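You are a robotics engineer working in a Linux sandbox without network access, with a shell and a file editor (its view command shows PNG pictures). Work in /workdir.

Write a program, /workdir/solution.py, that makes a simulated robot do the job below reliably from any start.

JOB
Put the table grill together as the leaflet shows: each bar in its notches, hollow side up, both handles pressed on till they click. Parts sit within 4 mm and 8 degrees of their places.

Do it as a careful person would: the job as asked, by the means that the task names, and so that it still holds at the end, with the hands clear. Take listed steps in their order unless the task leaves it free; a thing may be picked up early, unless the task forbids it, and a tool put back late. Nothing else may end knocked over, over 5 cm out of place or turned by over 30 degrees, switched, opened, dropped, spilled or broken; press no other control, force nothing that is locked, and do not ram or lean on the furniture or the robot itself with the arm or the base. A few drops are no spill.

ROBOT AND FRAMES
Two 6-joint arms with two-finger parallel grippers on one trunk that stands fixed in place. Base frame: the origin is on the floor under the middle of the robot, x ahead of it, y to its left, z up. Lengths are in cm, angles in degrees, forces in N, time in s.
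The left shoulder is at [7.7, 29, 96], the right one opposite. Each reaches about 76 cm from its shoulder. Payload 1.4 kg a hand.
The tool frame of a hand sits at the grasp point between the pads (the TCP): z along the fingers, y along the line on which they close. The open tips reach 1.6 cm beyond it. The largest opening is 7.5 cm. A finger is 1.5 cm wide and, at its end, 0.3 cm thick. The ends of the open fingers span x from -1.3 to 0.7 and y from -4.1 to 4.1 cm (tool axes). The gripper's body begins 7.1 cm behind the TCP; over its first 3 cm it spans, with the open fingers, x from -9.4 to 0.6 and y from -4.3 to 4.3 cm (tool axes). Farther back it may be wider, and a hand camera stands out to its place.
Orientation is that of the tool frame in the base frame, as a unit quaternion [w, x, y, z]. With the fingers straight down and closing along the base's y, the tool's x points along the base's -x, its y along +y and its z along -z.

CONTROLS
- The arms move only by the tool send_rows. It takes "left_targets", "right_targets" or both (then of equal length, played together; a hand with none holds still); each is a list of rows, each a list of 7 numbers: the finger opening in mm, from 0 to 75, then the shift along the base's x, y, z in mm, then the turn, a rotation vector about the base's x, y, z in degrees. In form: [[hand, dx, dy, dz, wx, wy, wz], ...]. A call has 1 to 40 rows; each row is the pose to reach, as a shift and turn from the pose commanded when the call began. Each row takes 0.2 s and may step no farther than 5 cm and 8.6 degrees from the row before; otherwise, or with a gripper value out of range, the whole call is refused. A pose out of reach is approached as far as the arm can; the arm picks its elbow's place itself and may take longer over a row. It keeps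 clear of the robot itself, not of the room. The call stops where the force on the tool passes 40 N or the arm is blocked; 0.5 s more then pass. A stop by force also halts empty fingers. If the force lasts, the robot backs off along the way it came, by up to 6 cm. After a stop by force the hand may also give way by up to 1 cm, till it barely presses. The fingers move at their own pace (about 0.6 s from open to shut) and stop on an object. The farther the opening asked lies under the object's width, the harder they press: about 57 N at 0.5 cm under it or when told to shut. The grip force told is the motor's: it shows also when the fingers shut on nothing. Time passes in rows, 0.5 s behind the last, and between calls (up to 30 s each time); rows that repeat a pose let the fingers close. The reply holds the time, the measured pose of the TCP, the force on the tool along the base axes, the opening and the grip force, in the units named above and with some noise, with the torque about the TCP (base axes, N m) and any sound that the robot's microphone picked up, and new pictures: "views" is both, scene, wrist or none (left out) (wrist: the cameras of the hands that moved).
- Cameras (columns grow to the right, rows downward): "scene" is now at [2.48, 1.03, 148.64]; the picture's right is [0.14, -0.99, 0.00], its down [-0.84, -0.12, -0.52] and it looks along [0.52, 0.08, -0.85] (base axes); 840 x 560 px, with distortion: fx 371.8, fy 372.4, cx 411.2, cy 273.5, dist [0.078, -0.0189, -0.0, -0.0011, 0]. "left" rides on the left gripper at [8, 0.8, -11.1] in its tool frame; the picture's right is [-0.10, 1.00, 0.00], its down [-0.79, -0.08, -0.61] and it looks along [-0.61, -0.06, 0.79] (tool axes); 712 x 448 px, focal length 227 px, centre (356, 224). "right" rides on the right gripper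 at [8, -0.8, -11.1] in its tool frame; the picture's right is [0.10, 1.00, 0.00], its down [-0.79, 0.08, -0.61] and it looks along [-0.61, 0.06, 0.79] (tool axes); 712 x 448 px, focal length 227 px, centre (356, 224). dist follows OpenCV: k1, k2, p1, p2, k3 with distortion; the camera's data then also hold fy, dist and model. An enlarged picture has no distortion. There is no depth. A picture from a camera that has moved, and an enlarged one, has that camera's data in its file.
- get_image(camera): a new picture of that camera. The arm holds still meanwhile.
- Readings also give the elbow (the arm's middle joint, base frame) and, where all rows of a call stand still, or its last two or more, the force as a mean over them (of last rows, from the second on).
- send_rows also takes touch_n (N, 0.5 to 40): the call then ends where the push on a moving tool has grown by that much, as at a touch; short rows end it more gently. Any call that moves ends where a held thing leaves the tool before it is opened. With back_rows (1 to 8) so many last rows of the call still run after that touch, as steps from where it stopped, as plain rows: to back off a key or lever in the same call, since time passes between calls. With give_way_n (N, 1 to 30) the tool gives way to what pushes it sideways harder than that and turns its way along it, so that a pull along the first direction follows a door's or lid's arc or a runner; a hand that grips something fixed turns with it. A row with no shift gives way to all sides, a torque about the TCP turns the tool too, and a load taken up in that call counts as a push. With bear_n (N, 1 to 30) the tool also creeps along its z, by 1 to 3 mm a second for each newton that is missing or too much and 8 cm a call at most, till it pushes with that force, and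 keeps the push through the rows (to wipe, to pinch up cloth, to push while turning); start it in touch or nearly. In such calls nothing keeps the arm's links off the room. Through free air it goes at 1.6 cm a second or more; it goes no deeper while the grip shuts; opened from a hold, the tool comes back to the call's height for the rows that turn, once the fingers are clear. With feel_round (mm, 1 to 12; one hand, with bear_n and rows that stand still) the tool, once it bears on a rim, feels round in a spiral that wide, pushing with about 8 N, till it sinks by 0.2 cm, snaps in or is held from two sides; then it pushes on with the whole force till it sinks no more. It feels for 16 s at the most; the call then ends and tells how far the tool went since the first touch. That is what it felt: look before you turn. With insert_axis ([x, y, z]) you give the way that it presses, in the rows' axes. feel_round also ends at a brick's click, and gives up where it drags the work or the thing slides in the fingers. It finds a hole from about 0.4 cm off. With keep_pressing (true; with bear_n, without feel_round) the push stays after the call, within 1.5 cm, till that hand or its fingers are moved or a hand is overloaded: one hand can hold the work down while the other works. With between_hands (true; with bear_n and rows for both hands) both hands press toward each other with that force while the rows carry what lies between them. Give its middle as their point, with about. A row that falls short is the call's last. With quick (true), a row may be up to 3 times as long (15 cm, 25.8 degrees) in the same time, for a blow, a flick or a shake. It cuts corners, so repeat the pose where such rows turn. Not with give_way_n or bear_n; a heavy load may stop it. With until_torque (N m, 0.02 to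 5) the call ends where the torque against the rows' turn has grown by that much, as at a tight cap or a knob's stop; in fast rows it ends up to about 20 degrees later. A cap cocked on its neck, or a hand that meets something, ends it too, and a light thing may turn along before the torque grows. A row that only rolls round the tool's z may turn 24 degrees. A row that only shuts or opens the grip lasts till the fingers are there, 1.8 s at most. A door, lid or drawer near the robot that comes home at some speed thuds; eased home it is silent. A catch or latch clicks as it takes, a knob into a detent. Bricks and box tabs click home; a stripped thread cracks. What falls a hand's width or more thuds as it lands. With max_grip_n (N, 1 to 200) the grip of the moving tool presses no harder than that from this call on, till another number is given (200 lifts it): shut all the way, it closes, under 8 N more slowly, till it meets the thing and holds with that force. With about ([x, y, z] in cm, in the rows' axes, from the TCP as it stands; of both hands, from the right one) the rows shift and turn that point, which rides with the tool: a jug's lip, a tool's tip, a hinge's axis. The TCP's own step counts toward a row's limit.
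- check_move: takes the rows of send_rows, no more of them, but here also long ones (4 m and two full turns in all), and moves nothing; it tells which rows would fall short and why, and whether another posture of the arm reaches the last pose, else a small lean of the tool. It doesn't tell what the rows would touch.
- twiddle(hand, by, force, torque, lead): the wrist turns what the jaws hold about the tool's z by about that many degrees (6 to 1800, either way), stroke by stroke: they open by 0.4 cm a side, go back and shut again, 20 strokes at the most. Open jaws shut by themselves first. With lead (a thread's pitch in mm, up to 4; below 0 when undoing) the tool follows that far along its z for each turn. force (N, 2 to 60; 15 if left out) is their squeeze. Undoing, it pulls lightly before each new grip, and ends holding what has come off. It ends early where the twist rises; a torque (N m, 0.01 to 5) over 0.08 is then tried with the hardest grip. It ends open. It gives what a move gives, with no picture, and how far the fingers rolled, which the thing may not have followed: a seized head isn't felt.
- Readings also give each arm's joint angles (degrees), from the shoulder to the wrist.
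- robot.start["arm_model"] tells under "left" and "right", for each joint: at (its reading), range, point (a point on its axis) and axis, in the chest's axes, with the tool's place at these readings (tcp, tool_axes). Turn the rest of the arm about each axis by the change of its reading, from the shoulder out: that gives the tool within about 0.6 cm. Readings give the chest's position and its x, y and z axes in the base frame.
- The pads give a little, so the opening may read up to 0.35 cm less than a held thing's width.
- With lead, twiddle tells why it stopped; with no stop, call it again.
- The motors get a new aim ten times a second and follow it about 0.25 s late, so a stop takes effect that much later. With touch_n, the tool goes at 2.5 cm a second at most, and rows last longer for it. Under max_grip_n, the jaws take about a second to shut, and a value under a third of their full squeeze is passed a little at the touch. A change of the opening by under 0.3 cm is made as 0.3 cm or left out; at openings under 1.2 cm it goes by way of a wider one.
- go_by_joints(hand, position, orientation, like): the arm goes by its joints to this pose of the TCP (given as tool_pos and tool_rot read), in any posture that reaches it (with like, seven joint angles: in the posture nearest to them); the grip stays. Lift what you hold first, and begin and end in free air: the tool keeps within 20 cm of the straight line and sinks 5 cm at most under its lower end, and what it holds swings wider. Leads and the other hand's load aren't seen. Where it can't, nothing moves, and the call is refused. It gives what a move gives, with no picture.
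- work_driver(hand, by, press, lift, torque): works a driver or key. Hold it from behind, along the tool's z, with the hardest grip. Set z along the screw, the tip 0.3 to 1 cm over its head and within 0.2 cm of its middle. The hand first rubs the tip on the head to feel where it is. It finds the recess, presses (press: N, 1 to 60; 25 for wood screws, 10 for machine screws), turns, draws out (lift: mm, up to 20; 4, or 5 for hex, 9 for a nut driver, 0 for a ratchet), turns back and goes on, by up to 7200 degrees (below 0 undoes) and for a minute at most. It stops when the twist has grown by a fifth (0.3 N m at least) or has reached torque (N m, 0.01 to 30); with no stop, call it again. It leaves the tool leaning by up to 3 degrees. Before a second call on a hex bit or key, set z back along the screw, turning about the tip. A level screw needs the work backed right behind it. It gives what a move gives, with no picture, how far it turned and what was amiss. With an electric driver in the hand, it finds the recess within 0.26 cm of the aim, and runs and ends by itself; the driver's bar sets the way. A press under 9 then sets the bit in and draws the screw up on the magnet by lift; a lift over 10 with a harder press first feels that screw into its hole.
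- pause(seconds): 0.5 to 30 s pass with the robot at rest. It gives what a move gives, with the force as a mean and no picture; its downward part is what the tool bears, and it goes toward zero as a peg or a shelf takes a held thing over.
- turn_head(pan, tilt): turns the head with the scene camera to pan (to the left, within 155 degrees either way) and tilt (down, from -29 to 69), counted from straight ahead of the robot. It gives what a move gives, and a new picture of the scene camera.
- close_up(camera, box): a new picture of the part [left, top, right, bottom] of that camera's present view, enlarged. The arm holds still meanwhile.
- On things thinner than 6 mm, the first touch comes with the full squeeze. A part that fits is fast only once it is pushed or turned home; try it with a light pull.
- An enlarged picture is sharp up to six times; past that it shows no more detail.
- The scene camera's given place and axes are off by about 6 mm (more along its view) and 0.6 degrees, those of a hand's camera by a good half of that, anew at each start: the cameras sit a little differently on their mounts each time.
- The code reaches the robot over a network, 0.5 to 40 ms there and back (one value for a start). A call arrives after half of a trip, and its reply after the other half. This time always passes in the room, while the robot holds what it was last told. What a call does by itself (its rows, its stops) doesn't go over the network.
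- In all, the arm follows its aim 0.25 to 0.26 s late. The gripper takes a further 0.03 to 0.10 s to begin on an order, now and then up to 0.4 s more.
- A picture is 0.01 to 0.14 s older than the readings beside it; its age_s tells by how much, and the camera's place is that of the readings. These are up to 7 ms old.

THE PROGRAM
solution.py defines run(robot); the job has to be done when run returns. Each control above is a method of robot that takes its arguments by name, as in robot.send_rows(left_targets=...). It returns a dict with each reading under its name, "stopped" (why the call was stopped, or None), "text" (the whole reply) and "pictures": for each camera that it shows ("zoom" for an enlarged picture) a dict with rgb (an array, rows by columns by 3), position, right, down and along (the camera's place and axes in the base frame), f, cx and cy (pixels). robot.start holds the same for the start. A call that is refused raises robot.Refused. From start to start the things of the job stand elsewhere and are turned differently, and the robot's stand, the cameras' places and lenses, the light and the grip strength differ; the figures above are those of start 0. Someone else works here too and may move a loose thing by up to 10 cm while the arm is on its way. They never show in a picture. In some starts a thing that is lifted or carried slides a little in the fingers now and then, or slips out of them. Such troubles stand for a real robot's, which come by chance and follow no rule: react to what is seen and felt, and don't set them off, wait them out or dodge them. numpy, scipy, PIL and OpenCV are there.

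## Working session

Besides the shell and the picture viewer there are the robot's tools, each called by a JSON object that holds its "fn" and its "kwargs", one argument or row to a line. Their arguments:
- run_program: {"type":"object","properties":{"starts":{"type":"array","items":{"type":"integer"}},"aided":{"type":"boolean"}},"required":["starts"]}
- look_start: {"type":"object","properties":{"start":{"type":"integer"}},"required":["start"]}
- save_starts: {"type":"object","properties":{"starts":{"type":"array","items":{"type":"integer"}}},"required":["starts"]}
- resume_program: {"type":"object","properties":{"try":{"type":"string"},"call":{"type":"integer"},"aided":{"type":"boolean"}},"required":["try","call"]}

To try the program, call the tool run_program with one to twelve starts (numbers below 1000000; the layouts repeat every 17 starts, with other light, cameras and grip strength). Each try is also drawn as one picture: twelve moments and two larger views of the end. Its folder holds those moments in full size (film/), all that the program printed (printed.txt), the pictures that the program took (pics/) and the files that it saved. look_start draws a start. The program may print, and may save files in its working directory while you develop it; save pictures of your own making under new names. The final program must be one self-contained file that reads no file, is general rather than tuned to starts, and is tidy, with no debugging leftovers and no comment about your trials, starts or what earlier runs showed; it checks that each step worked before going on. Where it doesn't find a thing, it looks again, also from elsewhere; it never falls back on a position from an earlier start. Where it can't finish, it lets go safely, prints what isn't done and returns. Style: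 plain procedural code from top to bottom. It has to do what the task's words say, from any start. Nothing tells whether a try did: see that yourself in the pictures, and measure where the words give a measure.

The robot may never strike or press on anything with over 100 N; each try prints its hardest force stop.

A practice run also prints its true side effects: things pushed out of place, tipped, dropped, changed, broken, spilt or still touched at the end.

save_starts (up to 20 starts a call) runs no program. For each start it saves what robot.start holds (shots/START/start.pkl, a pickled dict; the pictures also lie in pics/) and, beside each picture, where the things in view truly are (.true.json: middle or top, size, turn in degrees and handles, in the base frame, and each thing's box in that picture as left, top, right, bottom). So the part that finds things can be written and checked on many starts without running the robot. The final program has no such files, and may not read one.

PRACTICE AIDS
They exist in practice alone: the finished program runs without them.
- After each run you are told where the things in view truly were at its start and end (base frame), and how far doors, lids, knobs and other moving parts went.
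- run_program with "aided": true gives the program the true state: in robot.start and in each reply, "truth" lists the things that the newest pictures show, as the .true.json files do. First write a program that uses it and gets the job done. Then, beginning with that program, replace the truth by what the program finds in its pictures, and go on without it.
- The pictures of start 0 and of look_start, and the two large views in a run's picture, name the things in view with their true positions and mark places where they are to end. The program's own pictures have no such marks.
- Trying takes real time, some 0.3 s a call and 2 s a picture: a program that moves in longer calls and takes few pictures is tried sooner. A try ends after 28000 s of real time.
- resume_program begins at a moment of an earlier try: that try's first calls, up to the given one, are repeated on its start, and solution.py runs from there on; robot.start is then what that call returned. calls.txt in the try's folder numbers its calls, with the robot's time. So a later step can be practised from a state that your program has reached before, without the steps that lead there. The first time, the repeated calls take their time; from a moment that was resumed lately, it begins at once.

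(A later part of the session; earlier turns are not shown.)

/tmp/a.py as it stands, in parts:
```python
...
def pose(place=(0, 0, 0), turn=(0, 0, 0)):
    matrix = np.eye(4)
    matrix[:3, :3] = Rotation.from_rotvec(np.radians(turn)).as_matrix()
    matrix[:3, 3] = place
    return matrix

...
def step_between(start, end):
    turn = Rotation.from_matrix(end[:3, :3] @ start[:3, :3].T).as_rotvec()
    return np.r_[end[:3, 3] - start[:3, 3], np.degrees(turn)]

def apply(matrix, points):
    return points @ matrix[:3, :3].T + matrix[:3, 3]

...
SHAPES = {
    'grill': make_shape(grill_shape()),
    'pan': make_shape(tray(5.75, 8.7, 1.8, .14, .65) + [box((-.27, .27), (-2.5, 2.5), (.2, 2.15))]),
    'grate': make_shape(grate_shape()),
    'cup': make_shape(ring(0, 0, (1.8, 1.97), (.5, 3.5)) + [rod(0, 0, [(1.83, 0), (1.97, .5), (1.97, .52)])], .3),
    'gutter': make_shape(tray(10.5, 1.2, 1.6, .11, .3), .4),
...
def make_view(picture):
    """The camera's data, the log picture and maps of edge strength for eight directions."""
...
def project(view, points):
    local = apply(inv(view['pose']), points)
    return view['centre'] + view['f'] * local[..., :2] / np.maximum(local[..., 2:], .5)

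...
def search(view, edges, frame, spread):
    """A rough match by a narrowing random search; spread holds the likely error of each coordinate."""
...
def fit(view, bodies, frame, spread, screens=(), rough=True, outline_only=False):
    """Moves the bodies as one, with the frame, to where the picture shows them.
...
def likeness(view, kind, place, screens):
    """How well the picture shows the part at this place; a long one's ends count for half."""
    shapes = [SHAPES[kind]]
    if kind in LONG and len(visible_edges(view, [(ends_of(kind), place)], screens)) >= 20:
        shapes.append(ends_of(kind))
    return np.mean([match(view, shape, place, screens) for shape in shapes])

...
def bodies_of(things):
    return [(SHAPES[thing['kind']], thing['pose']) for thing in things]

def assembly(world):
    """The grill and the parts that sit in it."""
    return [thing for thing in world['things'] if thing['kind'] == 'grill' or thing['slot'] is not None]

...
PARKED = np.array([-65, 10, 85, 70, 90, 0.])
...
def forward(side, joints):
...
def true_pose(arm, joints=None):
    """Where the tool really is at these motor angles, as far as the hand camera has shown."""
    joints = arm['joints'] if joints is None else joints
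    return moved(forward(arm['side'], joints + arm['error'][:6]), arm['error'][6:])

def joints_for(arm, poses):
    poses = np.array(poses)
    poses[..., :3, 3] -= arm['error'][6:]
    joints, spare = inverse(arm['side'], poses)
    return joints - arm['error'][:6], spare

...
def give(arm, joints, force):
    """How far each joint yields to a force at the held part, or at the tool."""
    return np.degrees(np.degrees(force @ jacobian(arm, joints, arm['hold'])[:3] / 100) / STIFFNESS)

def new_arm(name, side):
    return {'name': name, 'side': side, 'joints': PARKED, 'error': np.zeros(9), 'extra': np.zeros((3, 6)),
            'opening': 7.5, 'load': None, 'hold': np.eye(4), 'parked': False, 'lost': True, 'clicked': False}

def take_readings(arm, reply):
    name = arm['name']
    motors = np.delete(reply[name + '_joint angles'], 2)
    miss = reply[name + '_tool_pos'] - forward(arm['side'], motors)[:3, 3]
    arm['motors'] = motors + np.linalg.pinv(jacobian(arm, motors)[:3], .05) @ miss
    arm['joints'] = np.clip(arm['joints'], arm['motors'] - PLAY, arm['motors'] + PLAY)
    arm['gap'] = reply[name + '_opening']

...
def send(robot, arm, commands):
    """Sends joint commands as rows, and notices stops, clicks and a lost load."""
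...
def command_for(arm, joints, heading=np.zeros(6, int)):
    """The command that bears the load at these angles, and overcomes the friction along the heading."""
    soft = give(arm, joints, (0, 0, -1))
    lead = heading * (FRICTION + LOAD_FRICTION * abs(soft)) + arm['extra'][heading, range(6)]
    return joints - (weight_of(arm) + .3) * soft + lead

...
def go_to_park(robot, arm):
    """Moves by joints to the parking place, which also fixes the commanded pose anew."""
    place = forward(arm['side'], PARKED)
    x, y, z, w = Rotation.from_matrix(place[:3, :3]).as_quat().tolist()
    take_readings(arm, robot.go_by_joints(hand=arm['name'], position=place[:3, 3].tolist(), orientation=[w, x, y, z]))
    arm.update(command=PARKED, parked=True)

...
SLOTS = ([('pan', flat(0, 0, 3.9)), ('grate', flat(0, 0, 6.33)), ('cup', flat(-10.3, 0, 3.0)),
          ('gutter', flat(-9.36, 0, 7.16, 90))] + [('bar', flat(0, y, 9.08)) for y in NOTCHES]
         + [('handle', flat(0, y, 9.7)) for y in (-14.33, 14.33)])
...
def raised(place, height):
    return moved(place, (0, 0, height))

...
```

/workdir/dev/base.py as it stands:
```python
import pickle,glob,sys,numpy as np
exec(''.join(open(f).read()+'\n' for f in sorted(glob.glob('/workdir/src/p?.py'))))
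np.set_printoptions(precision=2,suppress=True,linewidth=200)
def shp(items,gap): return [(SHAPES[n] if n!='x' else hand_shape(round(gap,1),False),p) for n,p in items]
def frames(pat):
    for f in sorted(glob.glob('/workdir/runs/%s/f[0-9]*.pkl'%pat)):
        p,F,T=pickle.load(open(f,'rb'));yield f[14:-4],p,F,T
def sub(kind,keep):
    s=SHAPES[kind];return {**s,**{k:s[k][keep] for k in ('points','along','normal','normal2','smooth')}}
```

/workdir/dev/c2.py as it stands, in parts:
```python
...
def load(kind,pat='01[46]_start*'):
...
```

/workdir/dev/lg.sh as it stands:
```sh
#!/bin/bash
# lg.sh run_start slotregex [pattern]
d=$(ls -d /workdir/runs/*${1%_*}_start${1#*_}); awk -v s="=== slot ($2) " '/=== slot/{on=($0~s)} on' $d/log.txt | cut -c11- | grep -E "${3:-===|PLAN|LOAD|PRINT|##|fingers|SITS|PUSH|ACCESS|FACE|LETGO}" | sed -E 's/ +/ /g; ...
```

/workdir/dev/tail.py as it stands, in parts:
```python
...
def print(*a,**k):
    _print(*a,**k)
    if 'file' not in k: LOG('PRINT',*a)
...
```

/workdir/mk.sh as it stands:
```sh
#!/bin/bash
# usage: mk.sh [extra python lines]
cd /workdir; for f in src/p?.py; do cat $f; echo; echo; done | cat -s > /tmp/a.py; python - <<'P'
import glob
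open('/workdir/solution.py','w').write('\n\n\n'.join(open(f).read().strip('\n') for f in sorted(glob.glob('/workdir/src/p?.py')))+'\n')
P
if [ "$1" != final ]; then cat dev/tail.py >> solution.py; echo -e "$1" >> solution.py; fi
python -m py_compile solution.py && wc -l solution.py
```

```bash
cd /workdir && cat > dev/x_block.py <<'E'
def run(robot):
    arm=new_arm('right',-1);arm['joints']=np.delete(robot.start['right_joint angles'],2);take_readings(arm,robot.start);arm['opening']=0
    q=arm['motors'].copy();arm['command']=command_for(arm,q);c0=arm['command'];g=give(arm,q,(0,0,-1));print('q',q,'give',g)
    up=joints_for(arm,raised(true_pose(arm,q),3))[0]-q
    for w in (2,3,4,4.5,5,5.5,6,6.5,7):
        c=c0-w*g+up*min(1,max(0,(w-4)/3))
        try: send(robot,arm,[c]*3);s=''
        except Trouble as t: s=str(t)[:60]
        d=step_between(forward(-1,arm['motors']),forward(-1,c));print(w,c-arm['motors'],'%.1f %.1f'%(norm(d[:3]),norm(d[3:])),'z %.1f'%forward(-1,arm['motors'])[2,3],s)
        if s: break
E
./mk.sh "$(cat dev/x_block.py)"
```

```text
1627 solution.py
```

{"fn": "resume_program", "kwargs": {
  "try": "024_start21",
  "call": 54
}}

```text
start 21: the program ran to its end; ended at 104 s after 5 calls; force stops 0; side effects: tg grate is still touched; picture: runs/026_start21/film.png
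truly, at the start (base frame, cm): table grill middle [60.1, 15.0, 79.2], turned -87.0 degrees; ash pan middle [66.2, 51.2, 75.1], turned -102.0 degrees; coal grate middle [74.1, -18.7, 75.1], turned -157.0 degrees; grease cup middle [44.8, 3.4, 75.8], turned 11.0 degrees; grease gutter middle [37.7, 11.2, 74.8], turned -82.0 degrees; grill bar middle [49.9, 35.2, 75.0], turned -93.0 degrees; grill bar middle [44.5, 42.5, 75.0], turned -84.0 degrees; grill bar middle [43.7, 49.0, 75.0], turned 84.0 degrees; grill bar middle [45.4, -5.1, 75.0], turned -95.0 degrees; grill bar middle [46.2, -10.5, 75.0], turned -97.0 degrees; grill bar middle [46.8, -22.1, 75.0], turned 125.0 degrees; wooden handle middle [41.2, 26.6, 75.5], turned 120.0 degrees; wooden handle middle [36.2, 34.5, 75.5], turned 80.0 degrees; short mixer tube middle [43.0, -40.0, 76.5], turned -90.0 degrees; long mixer tube middle [45.0, -32.0, 77.7], turned -90.0 degrees; brass jet middle [43.0, -48.0, 75.1], turned -90.0 degrees
truly, at the end (base frame, cm): table grill middle [60.1, 15.0, 79.2], turned -87.0 degrees; ash pan middle [62.6, 15.1, 79.0], turned -87.0 degrees; coal grate middle [74.0, -18.6, 75.2], turned -157.0 degrees; grease cup middle [44.8, 3.4, 75.8], turned 11.0 degrees; grease gutter middle [37.7, 11.2, 74.8], turned -82.0 degrees; grill bar middle [49.9, 35.2, 75.0], turned -93.0 degrees; grill bar middle [44.5, 42.5, 75.0], turned -84.0 degrees; grill bar middle [43.7, 49.0, 75.0], turned 84.0 degrees; grill bar middle [45.4, -5.1, 75.0], turned -95.0 degrees; grill bar middle [46.2, -10.5, 75.0], turned -97.0 degrees; grill bar middle [46.8, -22.1, 75.0], turned 125.0 degrees; wooden handle middle [41.2, 26.6, 75.5], turned 120.0 degrees; wooden handle middle [36.2, 34.5,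 75.5], turned 80.0 degrees; long mixer tube middle [52.0, -37.0, 77.7], turned -90.0 degrees; long mixer tube middle [45.0, -32.0, 77.7], turned -90.0 degrees; leaflet middle [103.1, -31.0, 87.3], turned 90.0 degrees
q [ 6.09 72.   51.81  1.71 74.9  -8.7 ] give [ 0.    0.47  0.29  0.96  0.12 -0.01]
2 [ 0.03 -0.84 -0.87 -2.12 -0.28  0.01] 2.6 3.8 z 78.4 
3 [-0.01 -1.38 -1.   -3.   -0.32  0.03] 3.6 5.4 z 78.5 
4 [-0.01 -1.7  -1.36 -4.03 -0.52  0.03] 4.7 7.1 z 78.6 
4.5 [-0.08 -2.43 -1.66 -3.78 -0.62  0.04] 5.7 7.9 z 78.6 
5 [-0.   -3.54 -1.71 -3.76 -0.67  0.04] 7.1 9.0 z 78.3 the right arm stopped in row 3 (right hand): the arm was blo
```

```bash
cd /workdir && cat > dev/lag.py <<'E'
exec(open('/workdir/dev/base.py').read())
for f in sorted(glob.glob('/workdir/runs/02[34]*/D.pkl')):
    D=pickle.load(open(f,'rb'));out=[]
    for d in D:
        if d['t']=='drv' and d['load']=='grate':
            s=1 if d['arm']=='left' else -1;arm=new_arm(d['arm'],s);arm.update(hold=d['hold'],load={'kind':'grate'})
            q=d['path'][-1];c=command_for(arm,q);c2=command_for(arm,q,np.array([0,-1,-1,-1,0,0]))
            a=step_between(forward(s,q),forward(s,c));b=step_between(forward(s,q),forward(s,c2))
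            out.append((norm(a[:3]),norm(a[3:]),norm(b[:3]),norm(b[3:])))
    out=np.array(out);L=open(f[:-5]+'log.txt').read().split('=== slot')
    print(f[14:-6],len(out),out[0],out.max(0),'blocked',sum(x.count('## ') and x.count('PRINT the right arm stopped')+x.count('PRINT the left arm stopped') for x in L if x.startswith(' 1 grate')))
E
python dev/lag.py; grep -h "stopped in row" runs/02[34]*/log.txt | grep '##' | sed -E 's/.*## [0-9]+ //' | cut -c1-60 | sort | uniq -c | sort -rn | head -30
```

```text
023_start0 15 [ 4.78  7.42  7.93 11.37] [ 4.78  7.52  7.93 11.45] blocked 0
023_start1 11 [ 4.86  7.61  7.97 11.58] [ 4.86  7.61  7.97 11.58] blocked 0
      3 stopped in row 7 (left hand): the held thing left the tool; 
      3 stopped in row 20 (right hand): the arm was blocked; the com
      3 stopped in row 11 (right hand): the arm was blocked; the com
      2 stopped in row 8 (right hand): the arm was blocked; the comm
      2 stopped in row 4 (right hand): the arm was blocked; the comm
      2 stopped in row 15 (right hand): the arm was blocked (hand on
      1 stopped in row 9 (left hand): the held thing left the tool; 
      1 stopped in row 8 (right hand): the held thing left the tool;
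      1 stopped in row 7 (right hand): the held thing left the tool;
      1 stopped in row 7 (right hand): the arm was blocked; the comm
      1 stopped in row 6 (right hand): the arm was blocked; the comm
      1 stopped in row 20 (left hand): the arm was blocked; the comm
      1 stopped in row 15 (right hand): the arm was blocked; the com
      1 stopped in row 14 (right hand): the arm was blocked; the com
      1 stopped in row 13 (left hand): the held thing left the tool;
      1 stopped in row 12 (right hand): the force on the tool passed
      1 stopped in row 12 (right hand): the arm was blocked; the comTraceback (most recent call last):
  File "/workdir/dev/lag.py", line 11, in <module>
    print(f[14:-6],len(out),out[0],out.max(0),'blocked',sum(x.count('## ') and x.count('PRINT the right arm stopped')+x.count('PRINT the left arm stopped') for x in L if x.startswith(' 1 grate')))
                            ~~~^^^
IndexError: index 0 is out of bounds for axis 0 with size 0
```

```bash
cd /workdir && sed -i 's/^    out=np.array(out);/    if not out: continue\n    out=np.array(out);/' dev/lag.py && python dev/lag.py; grep -h "hand on" runs/02[34]*/log.txt | head -2 | cut -c1-250;  grep -h "passed" runs/02[34]*/log.txt | head -2 | cut -c1-250
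```

```text
023_start0 15 [ 4.78  7.42  7.93 11.37] [ 4.78  7.52  7.93 11.45] blocked 0
023_start1 11 [ 4.86  7.61  7.97 11.58] [ 4.86  7.61  7.97 11.58] blocked 0
023_start15 15 [ 5.18  7.81  8.5  11.88] [ 5.18  7.81  8.5  11.88] blocked 0
023_start16 11 [ 4.92  7.81  8.04 11.78] [ 5.05  8.31  8.1  12.35] blocked 0
023_start2 13 [ 4.74  7.2   7.92 11.15] [ 5.56  8.55  8.99 12.71] blocked 0
023_start3 8 [ 5.36  8.11  8.75 12.2 ] [ 5.36  8.17  8.75 12.23] blocked 0
023_start4 15 [ 5.73  8.75  9.2  12.91] [ 5.73  8.94  9.2  13.1 ] blocked 0
023_start5 17 [ 5.32  8.16  8.68 12.24] [ 5.32  8.34  8.69 12.47] blocked 0
023_start6 7 [ 5.45  8.27  8.87 12.37] [ 5.45  8.27  8.87 12.37] blocked 0
023_start7 16 [ 6.18  9.12  9.88 13.4 ] [ 6.18  9.12  9.88 13.4 ] blocked 0
023_start9 10 [ 5.29  8.01  8.64 12.11] [ 5.29  8.01  8.64 12.11] blocked 0
024_start19 13 [ 4.76  7.36  7.9  11.29] [ 5.53  8.52  8.95 12.67] blocked 0
024_start21 11 [ 6.45  9.61 10.2  13.94] [ 6.54  9.68 10.35 14.02] blocked 9
024_start22 13 [ 5.06  7.7   8.34 11.73] [ 5.51  8.69  8.9  12.74] blocked 0
024_start25 10 [ 4.51  7.1   7.48 10.97] [ 4.53  7.28  7.52 11.24] blocked 0
024_start27 12 [ 5.73  8.6   9.23 12.78] [ 5.73  8.6   9.23 12.78] blocked 0
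024_start28 13 [ 5.25  8.03  8.53 12.1 ] [ 5.25  8.03  8.53 12.1 ] blocked 0
024_start29 14 [ 5.6   8.61  8.97 12.73] [ 5.6   8.61  8.99 12.73] blocked 0
024_start31 24 [ 5.84  8.88  9.4  13.08] [ 5.84  8.88  9.4  13.08] blocked 0
1704  898   ## 437 stopped in row 15 (right hand): the arm was blocked (hand on something outside); the commanded pose is now the measured one
1704  898 PRINT the right arm stopped in row 15 (right hand): the arm was blocked (hand on something outside); the commanded pose is now the measured one
 361  201   ## 102 stopped in row 12 (right hand): the force on the tool passed its limit at 40 N (the readings are from after the stop); the commanded pose is now the measured one
 361  201 PRINT the right arm stopped in row 12 (right hand): the force on the tool passed its limit at 40 N (the readings are from after the stop); the commanded pose is now the measured one
```

```bash
cd /workdir && cat > dev/x_delta2.py <<'E'
def run(robot):
    def offset(arm,tag):
        q=arm['command'];m=[]
        for s in (1,-1,1,-1):
            send(robot,arm,[q+s*3,q+s*3,q+s*2,q+s,q,q,q]);m.append(arm['motors'].copy())
        print(arm['name'],tag,step_between(forward(arm['side'],q),forward(arm['side'],np.mean(m,0))))
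    R,L=new_arm('right',-1),new_arm('left',1)
    go_to_park(robot,L);go_to_park(robot,R);offset(R,'first');go_to_park(robot,R)
    send(robot,L,[PARKED+(10,5,-10,0,0,0)]*2);offset(R,'after left rows');go_to_park(robot,R)
    go_to_park(robot,L);offset(R,'after left joints');go_to_park(robot,R)
    for i in range(3): send(robot,L,[PARKED+(10,5,-10,0,0,0)]*2);go_to_park(robot,L);robot.turn_head(pan=0,tilt=55)
    offset(R,'after 3');go_to_park(robot,R)
    for i in range(2): send(robot,L,[PARKED+(10,5,-10,0,0,0)]*2);go_to_park(robot,L)
    go_to_park(robot,R);offset(R,'reparked')
E
./mk.sh "$(cat dev/x_delta2.py)"
```

```text
1631 solution.py
```

{"fn": "run_program", "kwargs": {
  "starts": [30]
}}

```text
start 30: the program ran to its end; ended at 64 s after 42 calls; force stops 0; side effects: none; picture: runs/027_start30/film.png
truly, at the start (base frame, cm): table grill middle [60.0, 0.0, 79.2], turned -90.0 degrees; ash pan middle [65.6, 27.9, 75.1], turned -83.0 degrees; coal grate middle [77.3, -31.8, 75.1], turned 88.0 degrees; grease cup middle [54.3, -38.9, 75.8], turned 134.0 degrees; grease gutter middle [38.3, -4.1, 74.8], turned -96.0 degrees; grill bar middle [45.9, 20.0, 75.0], turned -86.0 degrees; grill bar middle [44.5, 28.0, 75.0], turned -98.0 degrees; grill bar middle [50.7, 41.5, 75.0], turned -92.0 degrees; grill bar middle [44.4, -20.3, 75.0], turned -87.0 degrees; grill bar middle [46.2, -24.7, 75.0], turned -88.0 degrees; grill bar middle [53.8, -31.0, 75.0], turned -90.0 degrees; wooden handle middle [45.1, -1.4, 75.5], turned -167.0 degrees; wooden handle middle [37.8, 12.3, 75.5], turned -130.0 degrees; long mixer tube middle [45.0, -47.0, 77.7], turned -90.0 degrees; short mixer tube middle [43.0, -55.0, 76.5], turned -90.0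 degrees; brass jet middle [43.0, -63.0, 75.1], turned -90.0 degrees
truly, at the end (base frame, cm): table grill middle [60.0, 0.0, 79.2], turned -90.0 degrees; ash pan middle [65.6, 27.9, 75.1], turned -83.0 degrees; coal grate middle [77.3, -31.8, 75.1], turned 88.0 degrees; grease cup middle [54.3, -38.9, 75.8], turned 134.0 degrees; grease gutter middle [38.3, -4.1, 74.8], turned -96.0 degrees; grill bar middle [45.9, 20.0, 75.0], turned -86.0 degrees; grill bar middle [44.5, 28.0, 75.0], turned -98.0 degrees; grill bar middle [50.7, 41.5, 75.0], turned -92.0 degrees; grill bar middle [44.4, -20.3, 75.0], turned -87.0 degrees; grill bar middle [46.2, -24.7, 75.0], turned -88.0 degrees; grill bar middle [53.8, -31.0, 75.0], turned -90.0 degrees; wooden handle middle [45.1, -1.4, 75.5], turned -167.0 degrees; wooden handle middle [37.8, 12.3, 75.5], turned -130.0 degrees; short mixer tube middle [43.0, -55.0, 76.5], turned -90.0 degrees; brass jet middle [43.0, -63.0, 75.1], turned -90.0 degrees; brass jet middle [43.0, -69.0, 75.1], turned -90.0 degrees
right first [-0.03  0.04 -0.14  0.07  0.1   0.02]
right after left rows [-0.03  0.04 -0.12  0.15  0.15 -0.05]
right after left joints [-0.06  0.02 -0.12  0.15  0.13 -0.04]
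right after 3 [ 0.02  0.05 -0.14  0.13  0.19 -0.  ]
right reparked [-0.04  0.02 -0.17  0.16  0.24 -0.07]
```

```bash
cd /workdir && dev/lg.sh 024_30 '0' 'PLAN|travel|glide|PRINT|fingers|locate' | head -34; python - <<'E'
exec(open('/workdir/dev/base.py').read())
D=pickle.load(open(glob.glob('/workdir/runs/024_start30/D.pkl')[0],'rb'))
for d in D[:14]:
    if d['t']=='drv':
        s=1 if d['arm']=='left' else -1
        print(d['n'],d['arm'],d['load'],d['path'][-1].round(),d['m']-d['path'][-1],step_between(forward(s,d['path'][-1]),forward(s,d['m']))[:3])
E
```

```text
PLAN pan 2.5 left (64.6 27.5 76.2 y7 t46 l0) (61.3 -0.5 80.0 y0 t46 l0) 
 travel (44.0 11.8 96.0 y-10 t15 l0) [0.06 -0.05 0.1 0.11 -0.21 -0.16] q [26. 30. 71. 65. 94. 15.] L13.8:2.0
 locate [-1.31 -1.3 0.26 -3.06 -3.54 4.54] err [0.32 -1.15 0.03 -3.06 0.2 5.02 -2.33 -0.2 -0.7 ]
 travel (62.6 27.2 81.2 y7 t46 l0) [0.07 -0.1 0.55 -0.15 -0.4 -0.08] q [4. 52. 79. 8. 98. 3.] L13.8:2.0
 locate [-0.13 0.41 -0.16 -0.16 0.54 -0.59] err [0.09 -0.69 -0.4 -2.61 -0.51 4.57 -2.42 0.15 -0.56]
 glide [2.24 -0.31 -1.95] left [-0.03 0.04 -0.18] want [0.27 6.34 -6.44 -1.48 0.46 0.13] short [0.03 0.13 0.21 -0.36 0.25 0.03]
 locate [0.02 -0.07 -0.02 -0.07 -0.52 -0.13] err [0.14 -0.51 -0.52 -3.2 -0.59 4.54 -2.61 0.17 -0.6 ]
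 glide [0.46 0.08 -0.05] left [-0.09 -0.05 -0.13] want [0. 0.49 0. -1.78 0.4 0. ] short [0. 0.07 0. 0.2 -0.18 -0.01]
 glide [-0.75 0.05 -2.51] left [-0.04 -0. -0.16] want [0. 2.41 0. 0. 0. 0. ] short [0. 0.17 0. -0.03 -0.01 0. ]
 fingers 0 4.97 53.2
 glide [-0. 0. 2.5] left [0.22 -0.02 0.44] want [0. -3.08 0. 2.79 0. 0. ] short [0. -0.35 0. -0.27 0. 0. ]
 locate [-0.24 0.04 0.09 0.04 -0.12 0.14] err [0.14 -0.6 -0.45 -3.29 -0.46 4.61 -2.88 0.18 -0.59]
PRINT the left arm stopped in row 20 (left hand): the arm was blocked; the commanded pose is now the measured one
 travel (64.6 27.5 78.9 y6 t46 l0) [0.5 -0.02 0.62 -0.05 -0.75 0.08] q [4. 59. 71. 9. 98. 2.] L12.0:1.1 L13.5:2.0
 glide [0.53 -0.04 -1.18] left [0.25 -0.01 0.05] want [0. 1.87 0. -3.05 0. 0. ] short [0. 0.17 -0.1 -0.65 0.01 0. ]
 glide [-0.33 0.02 -0.94] left [-0.21 0.02 -0.61] want [0. 0.91 0. 0. 0. 0. ] short [0. 0.61 -0.03 0. 0.01 0. ]
 fingers 7 7.06 0.1
 glide [-0. -0. 3.] left [-0.18 0.01 -0.32] want [0. -3.65 0. 3.16 0. 0.05] short [0. 0.28 -0.14 0.52 0. 0.06]
 travel (18.4 61.6 101.6 y69 t19 l-2) [0.18 0.03 -0. 0.21 -0.23 0.03] q [-65. 10. 85. 70. 90. -0.] L13.8:2.0
PLAN pan 4.2 left (64.5 27.3 76.2 y6 t42 l0) (55.4 3.4 86.6 y0 t42 l0) stopover
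 travel (62.5 27.1 81.2 y6 t42 l0) [0.17 0.17 0.31 -0.08 -0.53 -0.03] q [4. 55. 71. 18. 97. 3.] L13.8:2.0
 locate [0.2 -0.25 -0.09 0.09 0.28 0.2 ] err [0.26 -0.4 -0.45 -3.17 -0.2 4.81 -2.58 -0. -0.47]
 glide [1.97 0.66 -2.26] left [-0.08 0.01 -0.05] want [-0.98 5.66 -4.51 -3.09 -1.08 -1.09] short [0.01 -0.08 0.22 -0.03 0.02 -0.19]
 locate [0.1 0.17 -0.03 -0.13 -0.07 -0.28] err [0.16 -0.37 -0.49 -3.26 -0.55 4.62 -2.53 0.14 -0.51]
 glide [0.28 -0.17 0.18] left [0.01 -0.04 0.03] want [0. 0. 0. -0.79 -0.39 0.49] short [0. -0.08 0.12 -0.14 -0.1 0.19]
 glide [-0.73 0.05 -2.42] left [0.01 -0. 0.01] want [0. 2.34 0. 0. 0. 0. ] short [0. -0.04 0.08 -0.12 0. 0. ]
 fingers 0 4.97 53.2
 glide [-0. 0. 2.5] left [-0.09 0.01 0.05] want [0. -2.98 0. 2.6 0. 0. ] short [0. -0.09 -0.08 0.4 0. 0. ]
 locate [-0.21 -0.03 0.14 0.15 -0.25 0.23] err [0.19 -0.5 -0.46 -3.4 -0.25 4.7 -2.81 0.07 -0.51]
 travel (55.0 3.4 89.2 y0 t41 l-1) [-0.08 0.24 -0.28 0.39 0.3 0.29] q [31. 49. 60. 37. 109. 20.] L12.0:1.0 L13.5:2.0
 glide [-0.1 0.26 -2.07] left [0.12 0.02 0.02] want [0. 0.83 3.04 -3.26 0.54 0. ] short [0. 0.15 -0.23 -0.05 0.25 0. ]
 glide [-0.16 0.1 -0.98] left [-0.13 0.08 -0.77] want [0. 0.99 0. 0. 0. 0. ] short [0. 0.77 0.02 0. 0. -0. ]
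 fingers 7 6.97 0.1
 glide [-0.02 0.04 3. ] left [-0. -0.08 -0.15] want [0. -1.29 -4.44 5.49 0.07 -0.06] short [0. 0.47 -0.67 0.52 -0.23 0.04]
8 left None [26. 30. 71. 65. 94. 15.] [ 0.08  0.02  0.34 -0.15 -0.22  0.15] [-0.12 -0.09 -0.17]
11 left None [ 4. 52. 79.  9. 98.  3.] [-0.23  0.73  0.   -0.24  0.16 -0.12] [-0.11  0.3  -0.65]
13 left None [ 4. 59. 72.  7. 98.  3.] [ 0.15 -0.03 -0.25  0.31 -0.2   0.02] [ 0.03 -0.22  0.11]
15 left None [ 4. 59. 72.  5. 99.  3.] [ 0.04  0.03 -0.04 -0.25  0.23  0.06] [0.1  0.01 0.06]
16 left None [ 4. 61. 72.  5. 99.  3.] [ 0.09 -0.07  0.02  0.08  0.06  0.05] [-0.02 -0.08  0.04]
18 left pan [ 4. 58. 72.  8. 99.  3.] [-0.    0.25  0.03  0.32 -0.05  0.05] [-0.21  0.   -0.34]
22 left pan [ 4. 59. 70. 10. 98.  3.] [-0.12  0.01  1.32 -0.49 -0.11 -0.1 ] [-0.56  0.14 -0.71]
23 left pan [ 4. 61. 71.  6. 98.  2.] [ 0.02 -0.07  0.14  0.6  -0.06 -0.05] [-0.27 -0.01 -0.15]
24 left pan [ 4. 62. 72.  7. 98.  2.] [ 0.04 -0.51  0.07 -0.05 -0.06 -0.04] [ 0.16 -0.07  0.48]
27 left None [ 4. 57. 72. 10. 98.  2.] [ 0.06 -0.38  0.18 -0.47 -0.02 -0.11] [ 0.18 -0.07  0.37]
```

```bash
cd /workdir && dev/lg.sh 024_30 '0' 'PLAN|travel|glide|PRINT|fingers|locate' | sed -n 37,56p; python - <<'E'
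exec(open('/workdir/dev/base.py').read())
D=pickle.load(open(glob.glob('/workdir/runs/024_start30/D.pkl')[0],'rb'))
for d in [d for d in D if d['arm']=='right'][:14]:
    if d['t']=='drv':
        s=1 if d['arm']=='left' else -1
        print(d['n'],d['arm'],d['load'],d['path'][-1].round(),d['m']-d['path'][-1],step_between(forward(s,d['path'][-1]),forward(s,d['m']))[:3],d['x'][1].round(1),d['x'][2].round(1))
E
```

```text
 travel (44.0 -12.2 96.0 y10 t15 l0) [0.26 -0.46 -0.05 0.44 -0.52 0.05] q [26. 30. 71. 66. 94. 15.] L15.9:2.0
 locate [-1.04 -0.03 0.05 0.47 -2.48 -1.24] err [0.19 -0.82 0.18 -1.7 1.01 1.21 -1.68 -0.26 -0.5 ]
 travel (53.2 3.5 91.6 y0 t46 l0) [0.13 -0.33 -0.11 0.47 -0.34 0.1 ] q [41. 53. 50. 42. 117. 30.] L15.9:2.0
 locate [-0.12 -0.19 -0.45 -0.42 -0.3 0.33] err [0.47 0.19 -0.23 -2.44 1.39 0.82 -1.93 -0.78 -0.38]
 glide [2.18 -0.2 -2.12] left [0.32 -0.35 -0.22] want [-1.68 4.18 -2.35 -3.55 -1.01 -1.13] short [-0.56 -1.22 3.17 -3.02 -0.6 -0.64]
 glide [0.3 -0.36 -0.11] left [0.03 -0.49 -1.04] want [-0.77 0. 0. 0. -1.33 -0.12] short [-0.48 -0.4 2.78 -1.82 -0.43 -0.12]
 locate [0.03 -0.06 0.08 0.09 0.04 0.1 ] err [0.42 0.13 -0.26 -2.4 1.23 0.76 -1.91 -0.84 -0.36]
 glide [0.08 -0.37 -1.08] left [-0.04 -0.26 0.19] want [-0.18 -2.92 8.86 -7.67 0.43 -0.48] short [-0.18 -1.98 3.76 -2.77 -0.09 -0.18]
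 glide [0.07 -0.18 0.04] left [-0.14 -0.24 -1.35] want [0. 0. 0. 0. 0.56 -0.46] short [-0.15 -0.35 3.43 -2.56 -0.31 -0.28]
 glide [-0.23 -0.31 -1.21] left [0.09 -0.3 0.23] want [-0.33 -2.4 7.39 -5.59 -0.95 -0.01] short [-0.32 -1.72 3.16 -2.49 -0.27 -0.31]
 glide [0.11 -0.25 0.07] left [-0.09 -0.2 -1.06] want [0. 0. 0. 0. 0.87 -0.45] short [-0.1 -0.08 2.33 -1.79 -0.02 -0.05]
 glide [-0.08 -0.23 -0.9 ] left [0. -0.17 -0.36] want [-0.42 -1.8 5.55 -4.42 -1.15 0.08] short [-0.1 -0.84 2.61 -2.23 0.06 -0.22]
 glide [-0.27 -0.22 -2.76] left [-0.02 -0.3 -0.72] want [0. 2.67 0. 0. 0. 0. ] short [-0.19 -0.34 2.22 -1.74 -0.03 -0.29]
 glide [0.12 -0.36 -0.82] left [0.04 -0.14 -0.63] want [-0.3 -1.65 5.55 -5.09 0. -0.5 ] short [-0.12 -0.6 2.8 -2.7 0. -0.01]
 fingers 0 4.92 53.1
 glide [-0.02 -0.02 2.49] left [0.24 0.13 -0.19] want [0. -0.68 -4.18 4.46 0. 0. ] short [-0.04 -0.84 2.51 -2.68 0. -0.1 ]
 locate [0.02 0.05 -0.06 -0.17 0.47 -0.01] err [0.39 0.15 -0.16 -2.01 1.07 0.85 -1.75 -0.69 -0.26]
PRINT the right arm fell short
PRINT the right arm fell short
PRINT the right arm fell short
59 right None [25. 29. 72. 65. 94. 15.] [ 0.97  0.75 -1.19  1.27  0.42  0.82] [-0.32  0.57  0.  ] [0. 0. 0. 0. 0. 0.] [0. 0. 0. 0. 0. 0.]
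61 right None [ 40.  52.  53.  39. 117.  30.] [ 0.6   1.32 -2.76  2.29  0.48  0.42] [-0.24  0.46  0.04] [-0.4 -0.3  0.   0.  -0.2 -0.4] [ 0.   0.   0.4 -0.4  0.   0. ]
63 right None [ 39.  57.  48.  38. 116.  29.] [ 0.38  1.32 -3.21  2.97  0.55  0.59] [-0.2   0.2   0.16] [-0.6 -0.7  0.   0.  -0.4 -0.6] [ 0.   0.   0.8 -0.8  0.   0. ]
64 right None [ 39.  58.  45.  41. 116.  29.] [ 0.3   0.5  -2.82  1.87  0.38  0.07] [0.08 0.33 0.94] [-0.6 -1.1  0.   0.  -0.4 -0.6] [-0.3  0.   1.2 -1.2 -0.3 -0.3]
66 right None [ 39.  56.  51.  35. 117.  29.] [ 0.14  1.88 -3.72  2.72  0.14  0.13] [ 0.08  0.21 -0.08] [-0.6 -1.1  0.   0.  -0.4 -0.6] [-0.5  0.   1.2 -1.2 -0.5 -0.4]
67 right None [ 39.  58.  47.  38. 117.  29.] [ 0.33  0.45 -3.47  2.61  0.36  0.23] [0.04 0.37 1.26] [-0.6 -1.1  0.4  0.  -0.4 -0.6] [-0.6 -0.4  1.2 -1.2 -0.5 -0.5]
68 right None [ 39.  56.  51.  35. 117.  29.] [ 0.14  1.62 -3.12  2.44  0.22  0.36] [ 0.02  0.16 -0.13] [-0.6 -1.1  0.4  0.  -0.6 -0.6] [-0.6 -0.4  1.2 -1.2 -0.5 -0.6]
69 right None [ 39.  57.  48.  37. 118.  29.] [ 0.28  0.18 -2.37  1.84  0.07  0.  ] [-0.02  0.34  0.97] [-0.6 -1.1  0.8  0.  -0.6 -0.6] [-0.8 -0.8  1.2 -1.2 -0.7 -0.6]
70 right None [ 39.  56.  51.  35. 117.  29.] [-0.08  0.74 -2.57  2.18 -0.11  0.27] [0.11 0.04 0.45] [-0.6 -1.1  0.8  0.  -0.6 -0.6] [-0.8 -0.8  1.2 -1.2 -0.7 -0.6]
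71 right None [ 39.  59.  48.  37. 117.  29.] [ 0.37  0.44 -2.26  1.79  0.08  0.34] [-0.09  0.43  0.64] [-0.6 -1.1  1.2  0.  -0.6 -0.7] [-0.8 -1.2  1.2 -1.2 -0.6 -0.6]
72 right None [ 39.  58.  52.  34. 117.  29.] [-0.06  0.5  -2.76  2.65  0.03 -0.04] [ 0.09 -0.02  0.73] [-0.6 -1.1  1.2  0.  -0.6 -0.7] [-0.8 -1.2  1.2 -1.2 -0.6 -0.6]
```

```bash
cd /workdir && cat > dev/gut.py <<'E'
exec(open('/workdir/dev/base.py').read())
import re,os
for d in sorted(glob.glob('/workdir/runs/02[34]_*')):
    L=open(d+'/log.txt').read();m=re.search(r'=== slot 4 bar call (\d+)',L)
    if not m: continue
    n=int(m[1]);w=pickle.load(open(d+'/w%03d.pkl'%n,'rb'));p,F,T=pickle.load(open(d+'/f%03d.pkl'%n,'rb'))
    view=make_view(p);view['pose']=w['head']['pose'];G=w['things'][0]['pose'];goal=G@SLOTS[3][1]
    others=[t for t in assembly(w) if t['kind']!='gutter'];t=[t for t in w['things'] if t['kind']=='gutter'][0]
    f,s=fit(view,bodies_of(others),G,(.1,.1,.1,.2,.2,.2),[(SHAPES['gutter'],goal)],rough=False);view['pose']=G@inv(f)@view['pose']
    out=[]
    for name,c in (('seat',goal),('L',goal@pose((.4,0,.41),(0,-2.24,0))),('R',goal@pose((-.4,0,.41),(0,2.24,0)))):
        f,s=fit(view,[(SHAPES['gutter'],c)],c,(.12,.15,.01,.1,.3,.6),bodies_of(others),rough=False)
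        out.append('%s %s %.2f/%.2f'%(name,(inv(goal)@f)[:2,3],s,likeness(view,'gutter',f,bodies_of(others))))
    print(d[14:],'%.0f'%(p['f']/85),'hand',(inv(goal)@t['pose'])[:3,3],*out)
E
python dev/gut.py
```

```text
023_start0 11 hand [-0.    0.11 -0.08] seat [0.01 0.04] 0.84/0.82 L [0.   0.29] 0.84/0.84 R [-0.09  0.3 ] 0.83/0.82
023_start1 11 hand [ 0.04 -0.08 -0.04] seat [ 0.03 -0.12] 0.81/0.77 L [0.26 0.17] 0.81/0.78 R [-0.05  0.16] 0.80/0.78
023_start15 11 hand [ 0.05 -0.08 -0.01] seat [ 0.02 -0.15] 0.81/0.77 L [0.27 0.14] 0.80/0.77 R [0.01 0.14] 0.81/0.79
023_start16 11 hand [ 0.01 -0.19 -0.02] seat [-0.01 -0.24] 0.84/0.81 L [0.02 0.02] 0.83/0.79 R [-0.06  0.02] 0.84/0.83
023_start2 11 hand [ 0.08  0.06 -0.12] seat [ 0.2  -0.02] 0.84/0.84 L [0.27 0.28] 0.84/0.84 R [-0.26  0.29] 0.81/0.74
023_start3 11 hand [-0.12 -0.05 -0.09] seat [-0.03 -0.15] 0.81/0.80 L [0.02 0.15] 0.81/0.79 R [-0.04  0.15] 0.81/0.79
023_start4 11 hand [ 0.01 -0.04 -0.07] seat [-0.02 -0.05] 0.83/0.81 L [0.13 0.25] 0.82/0.79 R [-0.17  0.25] 0.82/0.79
023_start5 11 hand [-0.02  0.04 -0.1 ] seat [-0.01 -0.07] 0.83/0.82 L [0.16 0.23] 0.83/0.79 R [-0.05  0.22] 0.83/0.81
023_start6 11 hand [ 0.04 -0.17 -0.12] seat [-0.01 -0.27] 0.84/0.82 L [0.03 0.02] 0.83/0.83 R [-0.02  0.01] 0.84/0.83
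023_start7 11 hand [-0.06 -0.08 -0.08] seat [-0.02 -0.15] 0.83/0.82 L [0.08 0.13] 0.83/0.81 R [0.01 0.13] 0.83/0.80
023_start9 11 hand [-0.01 -0.18 -0.03] seat [-0.02 -0.25] 0.81/0.79 L [0.07 0.04] 0.80/0.75 R [-0.13  0.04] 0.80/0.77
024_start19 11 hand [ 0.15  0.2  -0.08] seat [0.12 0.12] 0.82/0.80 L [0.31 0.44] 0.81/0.79 R [0.05 0.44] 0.81/0.79
024_start22 11 hand [-0.25 -0.05  0.06] seat [-0.08 -0.1 ] 0.81/0.79 L [-0.02  0.21] 0.81/0.78 R [-0.12  0.2 ] 0.81/0.81
024_start25 11 hand [ 0.03 -0.02 -0.03] seat [-0.01 -0.02] 0.84/0.82 L [0.04 0.26] 0.82/0.78 R [-0.05  0.25] 0.83/0.82
024_start27 11 hand [ 0.05 -0.05  0.02] seat [-0.14 -0.43] 0.82/0.81 L [-0.09 -0.12] 0.82/0.76 R [-0.28 -0.11] 0.82/0.81
024_start28 11 hand [-0.09 -0.04 -0.09] seat [ 0.04 -0.09] 0.81/0.77 L [0.3  0.22] 0.81/0.76 R [-0.06  0.22] 0.81/0.79
024_start29 11 hand [-0.02 -0.18 -0.06] seat [-0.06 -0.18] 0.82/0.80 L [-0.01  0.09] 0.81/0.80 R [-0.1  0.1] 0.82/0.81
024_start31 11 hand [ 0.01 -0.14 -0.06] seat [-0.01 -0.15] 0.82/0.77 L [0.02 0.15] 0.80/0.76 R [-0.1   0.14] 0.81/0.78
```

```bash
cd /workdir && cat > dev/gut2.py <<'E'
exec(open('/workdir/dev/base.py').read())
import re
ims=[]
for d in ('/workdir/runs/024_start27','/workdir/runs/024_start29'):
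    L=open(d+'/log.txt').read();n=int(re.search(r'=== slot 4 bar call (\d+)',L)[1]);w=pickle.load(open(d+'/w%03d.pkl'%n,'rb'));p,F,T=pickle.load(open(d+'/f%03d.pkl'%n,'rb'))
    view=make_view(p);view['pose']=w['head']['pose'];G=w['things'][0]['pose'];u,v=project(view,(G@SLOTS[3][1])[:3,3]).astype(int)
    im=p['rgb'][v-60:v+50,u-170:u+170];ims.append(cv2.resize((255*(im/255)**.6).astype(np.uint8),None,fx=4,fy=4,interpolation=cv2.INTER_CUBIC))
cv2.imwrite('/workdir/pics/o1.png',np.vstack(ims)[:,:,::-1])
E
python dev/gut2.py; dev/lg.sh 024_27 3 'PLAN|LOAD|LOWER|SITS|PUSH|fingers|fit gutter'
```

```text
PLAN gutter 0.7 right (36.4 -2.6 76.0 y83 t25 l-1) (52.0 -6.7 83.2 y89 t25 l0) 
 v179 fit gutter 1 0.75 297 [-0.06 0.04 -0.07 0.21 -0.06 0.04]
 v179 fit gutter 1 0.75 301 [-0.06 0.04 -0.08 0.17 -0.06 0.02]
 v179 fit gutter 1 0.77 348 [0.12 0.51 -1.1 -0.07 -3.14 0.07]
 v181 fit gutter 1 0.72 345 [0.01 0.06 -0.18 0.59 -0.11 -0.29]
 v181 fit gutter 1 0.73 333 [-0.01 0.06 -0.16 0.69 -0.08 -0.13]
 v181 fit gutter 1 0.70 319 [0.09 0.36 -0.98 -0.53 -0.82 -0.1 ]
 fingers 0 0.22 57.3
 v186 fit gutter 1 0.73 288 [-0.08 0.09 0.06 -0.14 -1.08 0.26]
 v186 fit gutter 1 0.73 297 [-0.1 0.12 0.08 -0.35 -1.56 -0.15]
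 LOAD 186 est [-25.23 3.78 2.29] tilt 2 slid 0.2 1
 v189 fit gutter 1 0.71 288 [-0.01 -0.01 0.04 -0.19 -0.17 -0.01]
 v189 fit gutter 1 0.71 291 [-0.02 -0.01 0.08 -0.53 -0.12 0.13]
 LOAD 189 est [-11.07 0.26 9.55] tilt 1 slid 0.0 0
 v192 fit gutter 1 0.71 299 [0.01 0.01 -0.03 -0.11 0.09 -0.09]
 v192 fit gutter 1 0.72 290 [0.01 0.02 -0.12 -0.76 -0.21 -0.21]
 LOAD 192 est [-9.15 -0.01 8.8 ] tilt 0 slid 0.0 0
 PUSH 1.5 [53.26 -4.13 81.54] [0. -0.01 -0. ] 
 LOWER True gutter [0. 0.] [0.05 -0.03 0.38 -0.12 0.78 0.11]
 fingers 1.5 1.51 0.0
 v200 fit gutter 1 0.75 353 [0.05 0.05 0.02 -0.1 -0.02 0.28]
 v200 fit gutter 1 0.76 351 [0.05 0.04 0.03 -0.13 -0.02 0.25]
 v200 fit gutter 1 0.78 345 [0.06 -0.01 -0. -0.78 -0.03 0.13]
 SITS True 200 gutter est [-9.31 0.05 7.18] tilt 0 0.75 0.76 0.78
 v207 fit gutter 1 0.82 404 [0.14 -0.21 0.01 -0.09 0.05 1.33]
```

View /workdir/pics/o1.png

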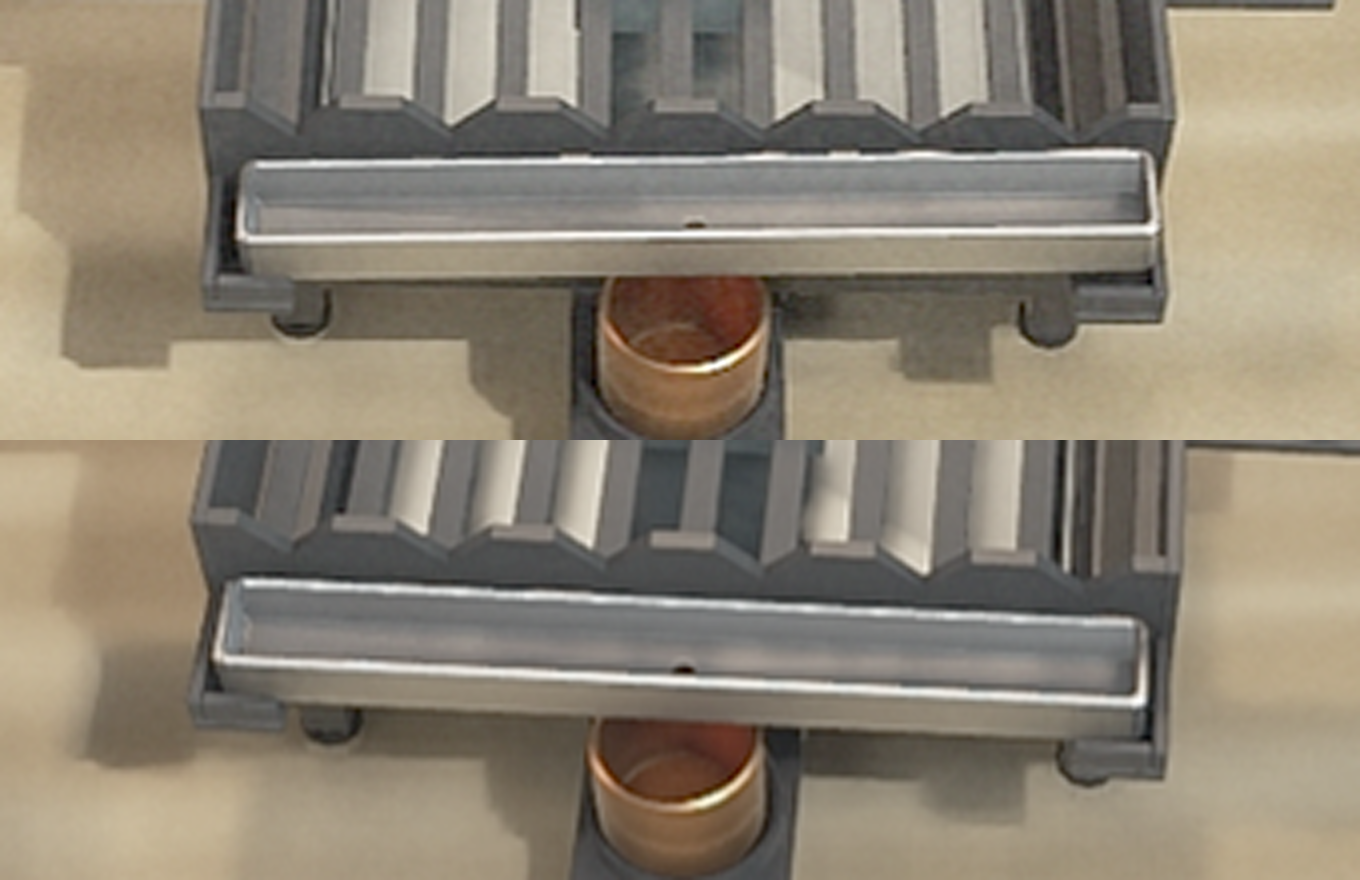

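```bash
cd /workdir && for s in 0 1 2 3 4 5 6 7 9 15 16; do dev/lg.sh 023_$s 3 'PLAN|LOAD|LOWER|SITS' | tail -3 | tr '\n' ' ' | sed -E 's/LOAD [0-9]+ est \[[^]]*\]//; s/yaw[^L]*LOWER/LOWER/; s/SITS ([A-Za-z]+) [0-9]+ gutter/\1/' | cut -c1-170; echo; done; for s in 19 22 25 27 28 29 31; do dev/lg.sh 024_$s 3 'LOWER';done
```

```text
  est-true [0. -0.17 -0.34] LOWER True gutter [0. 0.] [0. -0.08 -0.14 0.31 0.39 0.01]  True est [-9.47 -0. 7.88] est-true [-0.02 -0.02 -0.12] yaw 0/0 tilt 0/0 0.80 0.80 0

  est-true [0.02 -0.11 0.02] LOWER True gutter [0. 0.] [0.03 -0.03 0.23 -0.01 0.91 0.09]  True est [-9.28 0.04 7.92] est-true [-0.03 0. -0.08] yaw 0/1 tilt 0/0 0.78 0.78 

  est-true [-0.03 -0.12 -0.11] LOWER True gutter [0. 0.] [-0.02 0.06 0.25 0.17 -0.02 0.11]  True est [-9.42 0.09 7.84] est-true [-0.06 -0.19 -0.16] yaw -0/0 tilt 0/0 0.81

  est-true [-0.11 0.14 0.06] LOWER True gutter [0. 0.] [0.04 -0. 0.14 0.48 0.52 0.03]  True est [-9.31 -0.12 7.87] est-true [-0.16 -0.02 -0.13] yaw -0/-1 tilt 0/0 0.79 0.

  est-true [-0.06 -0.05 -0.06] LOWER True gutter [0. 0.] [0.02 -0.04 0.03 0.02 0.62 0.17]  True est [-9.32 0.01 7.89] est-true [0.04 0.05 -0.11] yaw 1/0 tilt 0/0 0.73 0.7

  est-true [0.04 0.06 -0.05] LOWER True gutter [0. 0.] [0.05 0. 0.05 -0.22 0.34 0. ]  True est [-9.4 -0.02 7.86] est-true [-0.05 0.06 -0.14] yaw 0/0 tilt 0/0 0.81 0.82 0.

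  est-true [-0.1 0.21 0.06] LOWER True gutter [0. 0.] [0.2 0.17 0.14 0.96 0.04 0.15]  True est [-9.19 0.04 7.84] est-true [-0.14 0.08 -0.16] yaw 0/0 tilt 0/0 0.76 0.76 0.

  est-true [-0.13 0.17 -0.17] LOWER True gutter [0. 0.] [0.02 0.04 -0.07 0.16 0.99 0.01]  True est [-9.28 -0.06 7.88] est-true [-0.13 0.04 -0.12] yaw -0/0 tilt 0/0 0.78 0

  est-true [0.03 -0.02 0.04] LOWER True gutter [0. 0.] [0.13 -0.1 0.21 0.03 0.85 -0.08]  True est [-9.18 -0.01 7.93] est-true [0.07 -0.01 -0.07] yaw -0/0 tilt 0/0 0.80 0.

  est-true [-0.03 -0.08 -0.02] LOWER True gutter [0. 0.] [0.06 -0.06 0.03 -0.92 0.28 -0.17]  True est [-9.27 0.05 7.95] est-true [-0.02 0.05 -0.05] yaw 0/1 tilt 0/0 0.79 

  est-true [-0.04 0.01 0.05] LOWER True gutter [0. 0.] [0.11 -0.05 0.25 -0. 0.15 -0.17]  True est [-9.17 0.01 7.94] est-true [-0.02 -0.01 -0.06] yaw 0/0 tilt 0/0 0.78 0.7

 LOWER True gutter [0. 0.] [-0.2 0.07 -0.16 0.15 0.64 -0.22]
 LOWER True gutter [0. 0.] [0.13 0.01 -0.05 0.18 -0. -0.02]
 LOWER True gutter [0. 0.] [0.02 -0.05 -0.02 -0.14 1.37 -0.04]
 LOWER True gutter [0. 0.] [0.05 -0.03 0.38 -0.12 0.78 0.11]
 LOWER True gutter [0. 0.] [0.02 -0.08 -0.05 0.69 0.71 -0.04]
 LOWER True gutter [0. 0.] [0.07 -0.06 0.11 -0.13 0.09 -0.19]
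 LOWER True gutter [0. 0.] [0.03 -0.03 0.26 -0.87 0.15 -0.23]
```

```bash
cd /workdir && cat > dev/lm.py <<'E'
exec(open('/workdir/dev/base.py').read())
import re
from multiprocessing import Pool
def one(a):
    d,n,est,err=a;p,F,T=pickle.load(open(d+'/f%03d.pkl'%n,'rb'));f=F[0];view=make_view(p);G=f['bodies'][0][1];res=[]
    P=apply(G,est)
    for drop in ((),('gutter','cup'),('gutter','cup','bar'),('gutter','cup','bar','pan','grate')):
        view['pose']=f['cam'];b=shp([x for x in f['bodies'] if x[0] not in drop],f['gap']);s=shp(f['screens']+[x for x in f['bodies'] if x[0] in drop],f['gap'])
        o,sc=fit(view,b,f['frame'],f['spread'],s);ch=inv(o)@f['out'];ch=f['cam']@ch@inv(f['cam'])
        res.append(np.r_[err+apply(inv(G),apply(ch,P))-est,sc])
    return res
A=[]
for d in sorted(glob.glob('/workdir/runs/023_*')):
    for blk in open(d+'/log.txt').read().split('=== slot')[1:]:
        if ' bar ' not in blk[:10]: continue
        for m in re.finditer(r'LOAD (\d+) est \[([^]]*)\] est-true \[([^]]*)\]',blk):
            e=np.array(m[2].split(),float)
            if abs(e[0])<1 and e[2]<12.6 and e[2]>11: A.append((d,int(m[1]),e,np.array(m[3].split(),float)))
R=np.array(Pool(8).map(one,A));print(len(R))
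for k in range(4): print(R[:,k].mean(0),R[:,k].std(0),abs(R[:,k,:3]).max(0))
E
nproc; OMP_NUM_THREADS=1 python dev/lm.py
```

```text
2
59
[ 0.01 -0.   -0.04  0.73] [0.07 0.05 0.08 0.03] [0.16 0.16 0.24]
[ 0.03 -0.   -0.05  0.75] [0.07 0.05 0.07 0.03] [0.18 0.13 0.23]
[ 0.03 -0.01 -0.04  0.74] [0.06 0.04 0.07 0.04] [0.18 0.12 0.23]
[ 0.03 -0.01 -0.04  0.73] [0.06 0.04 0.07 0.04] [0.19 0.13 0.22]
```

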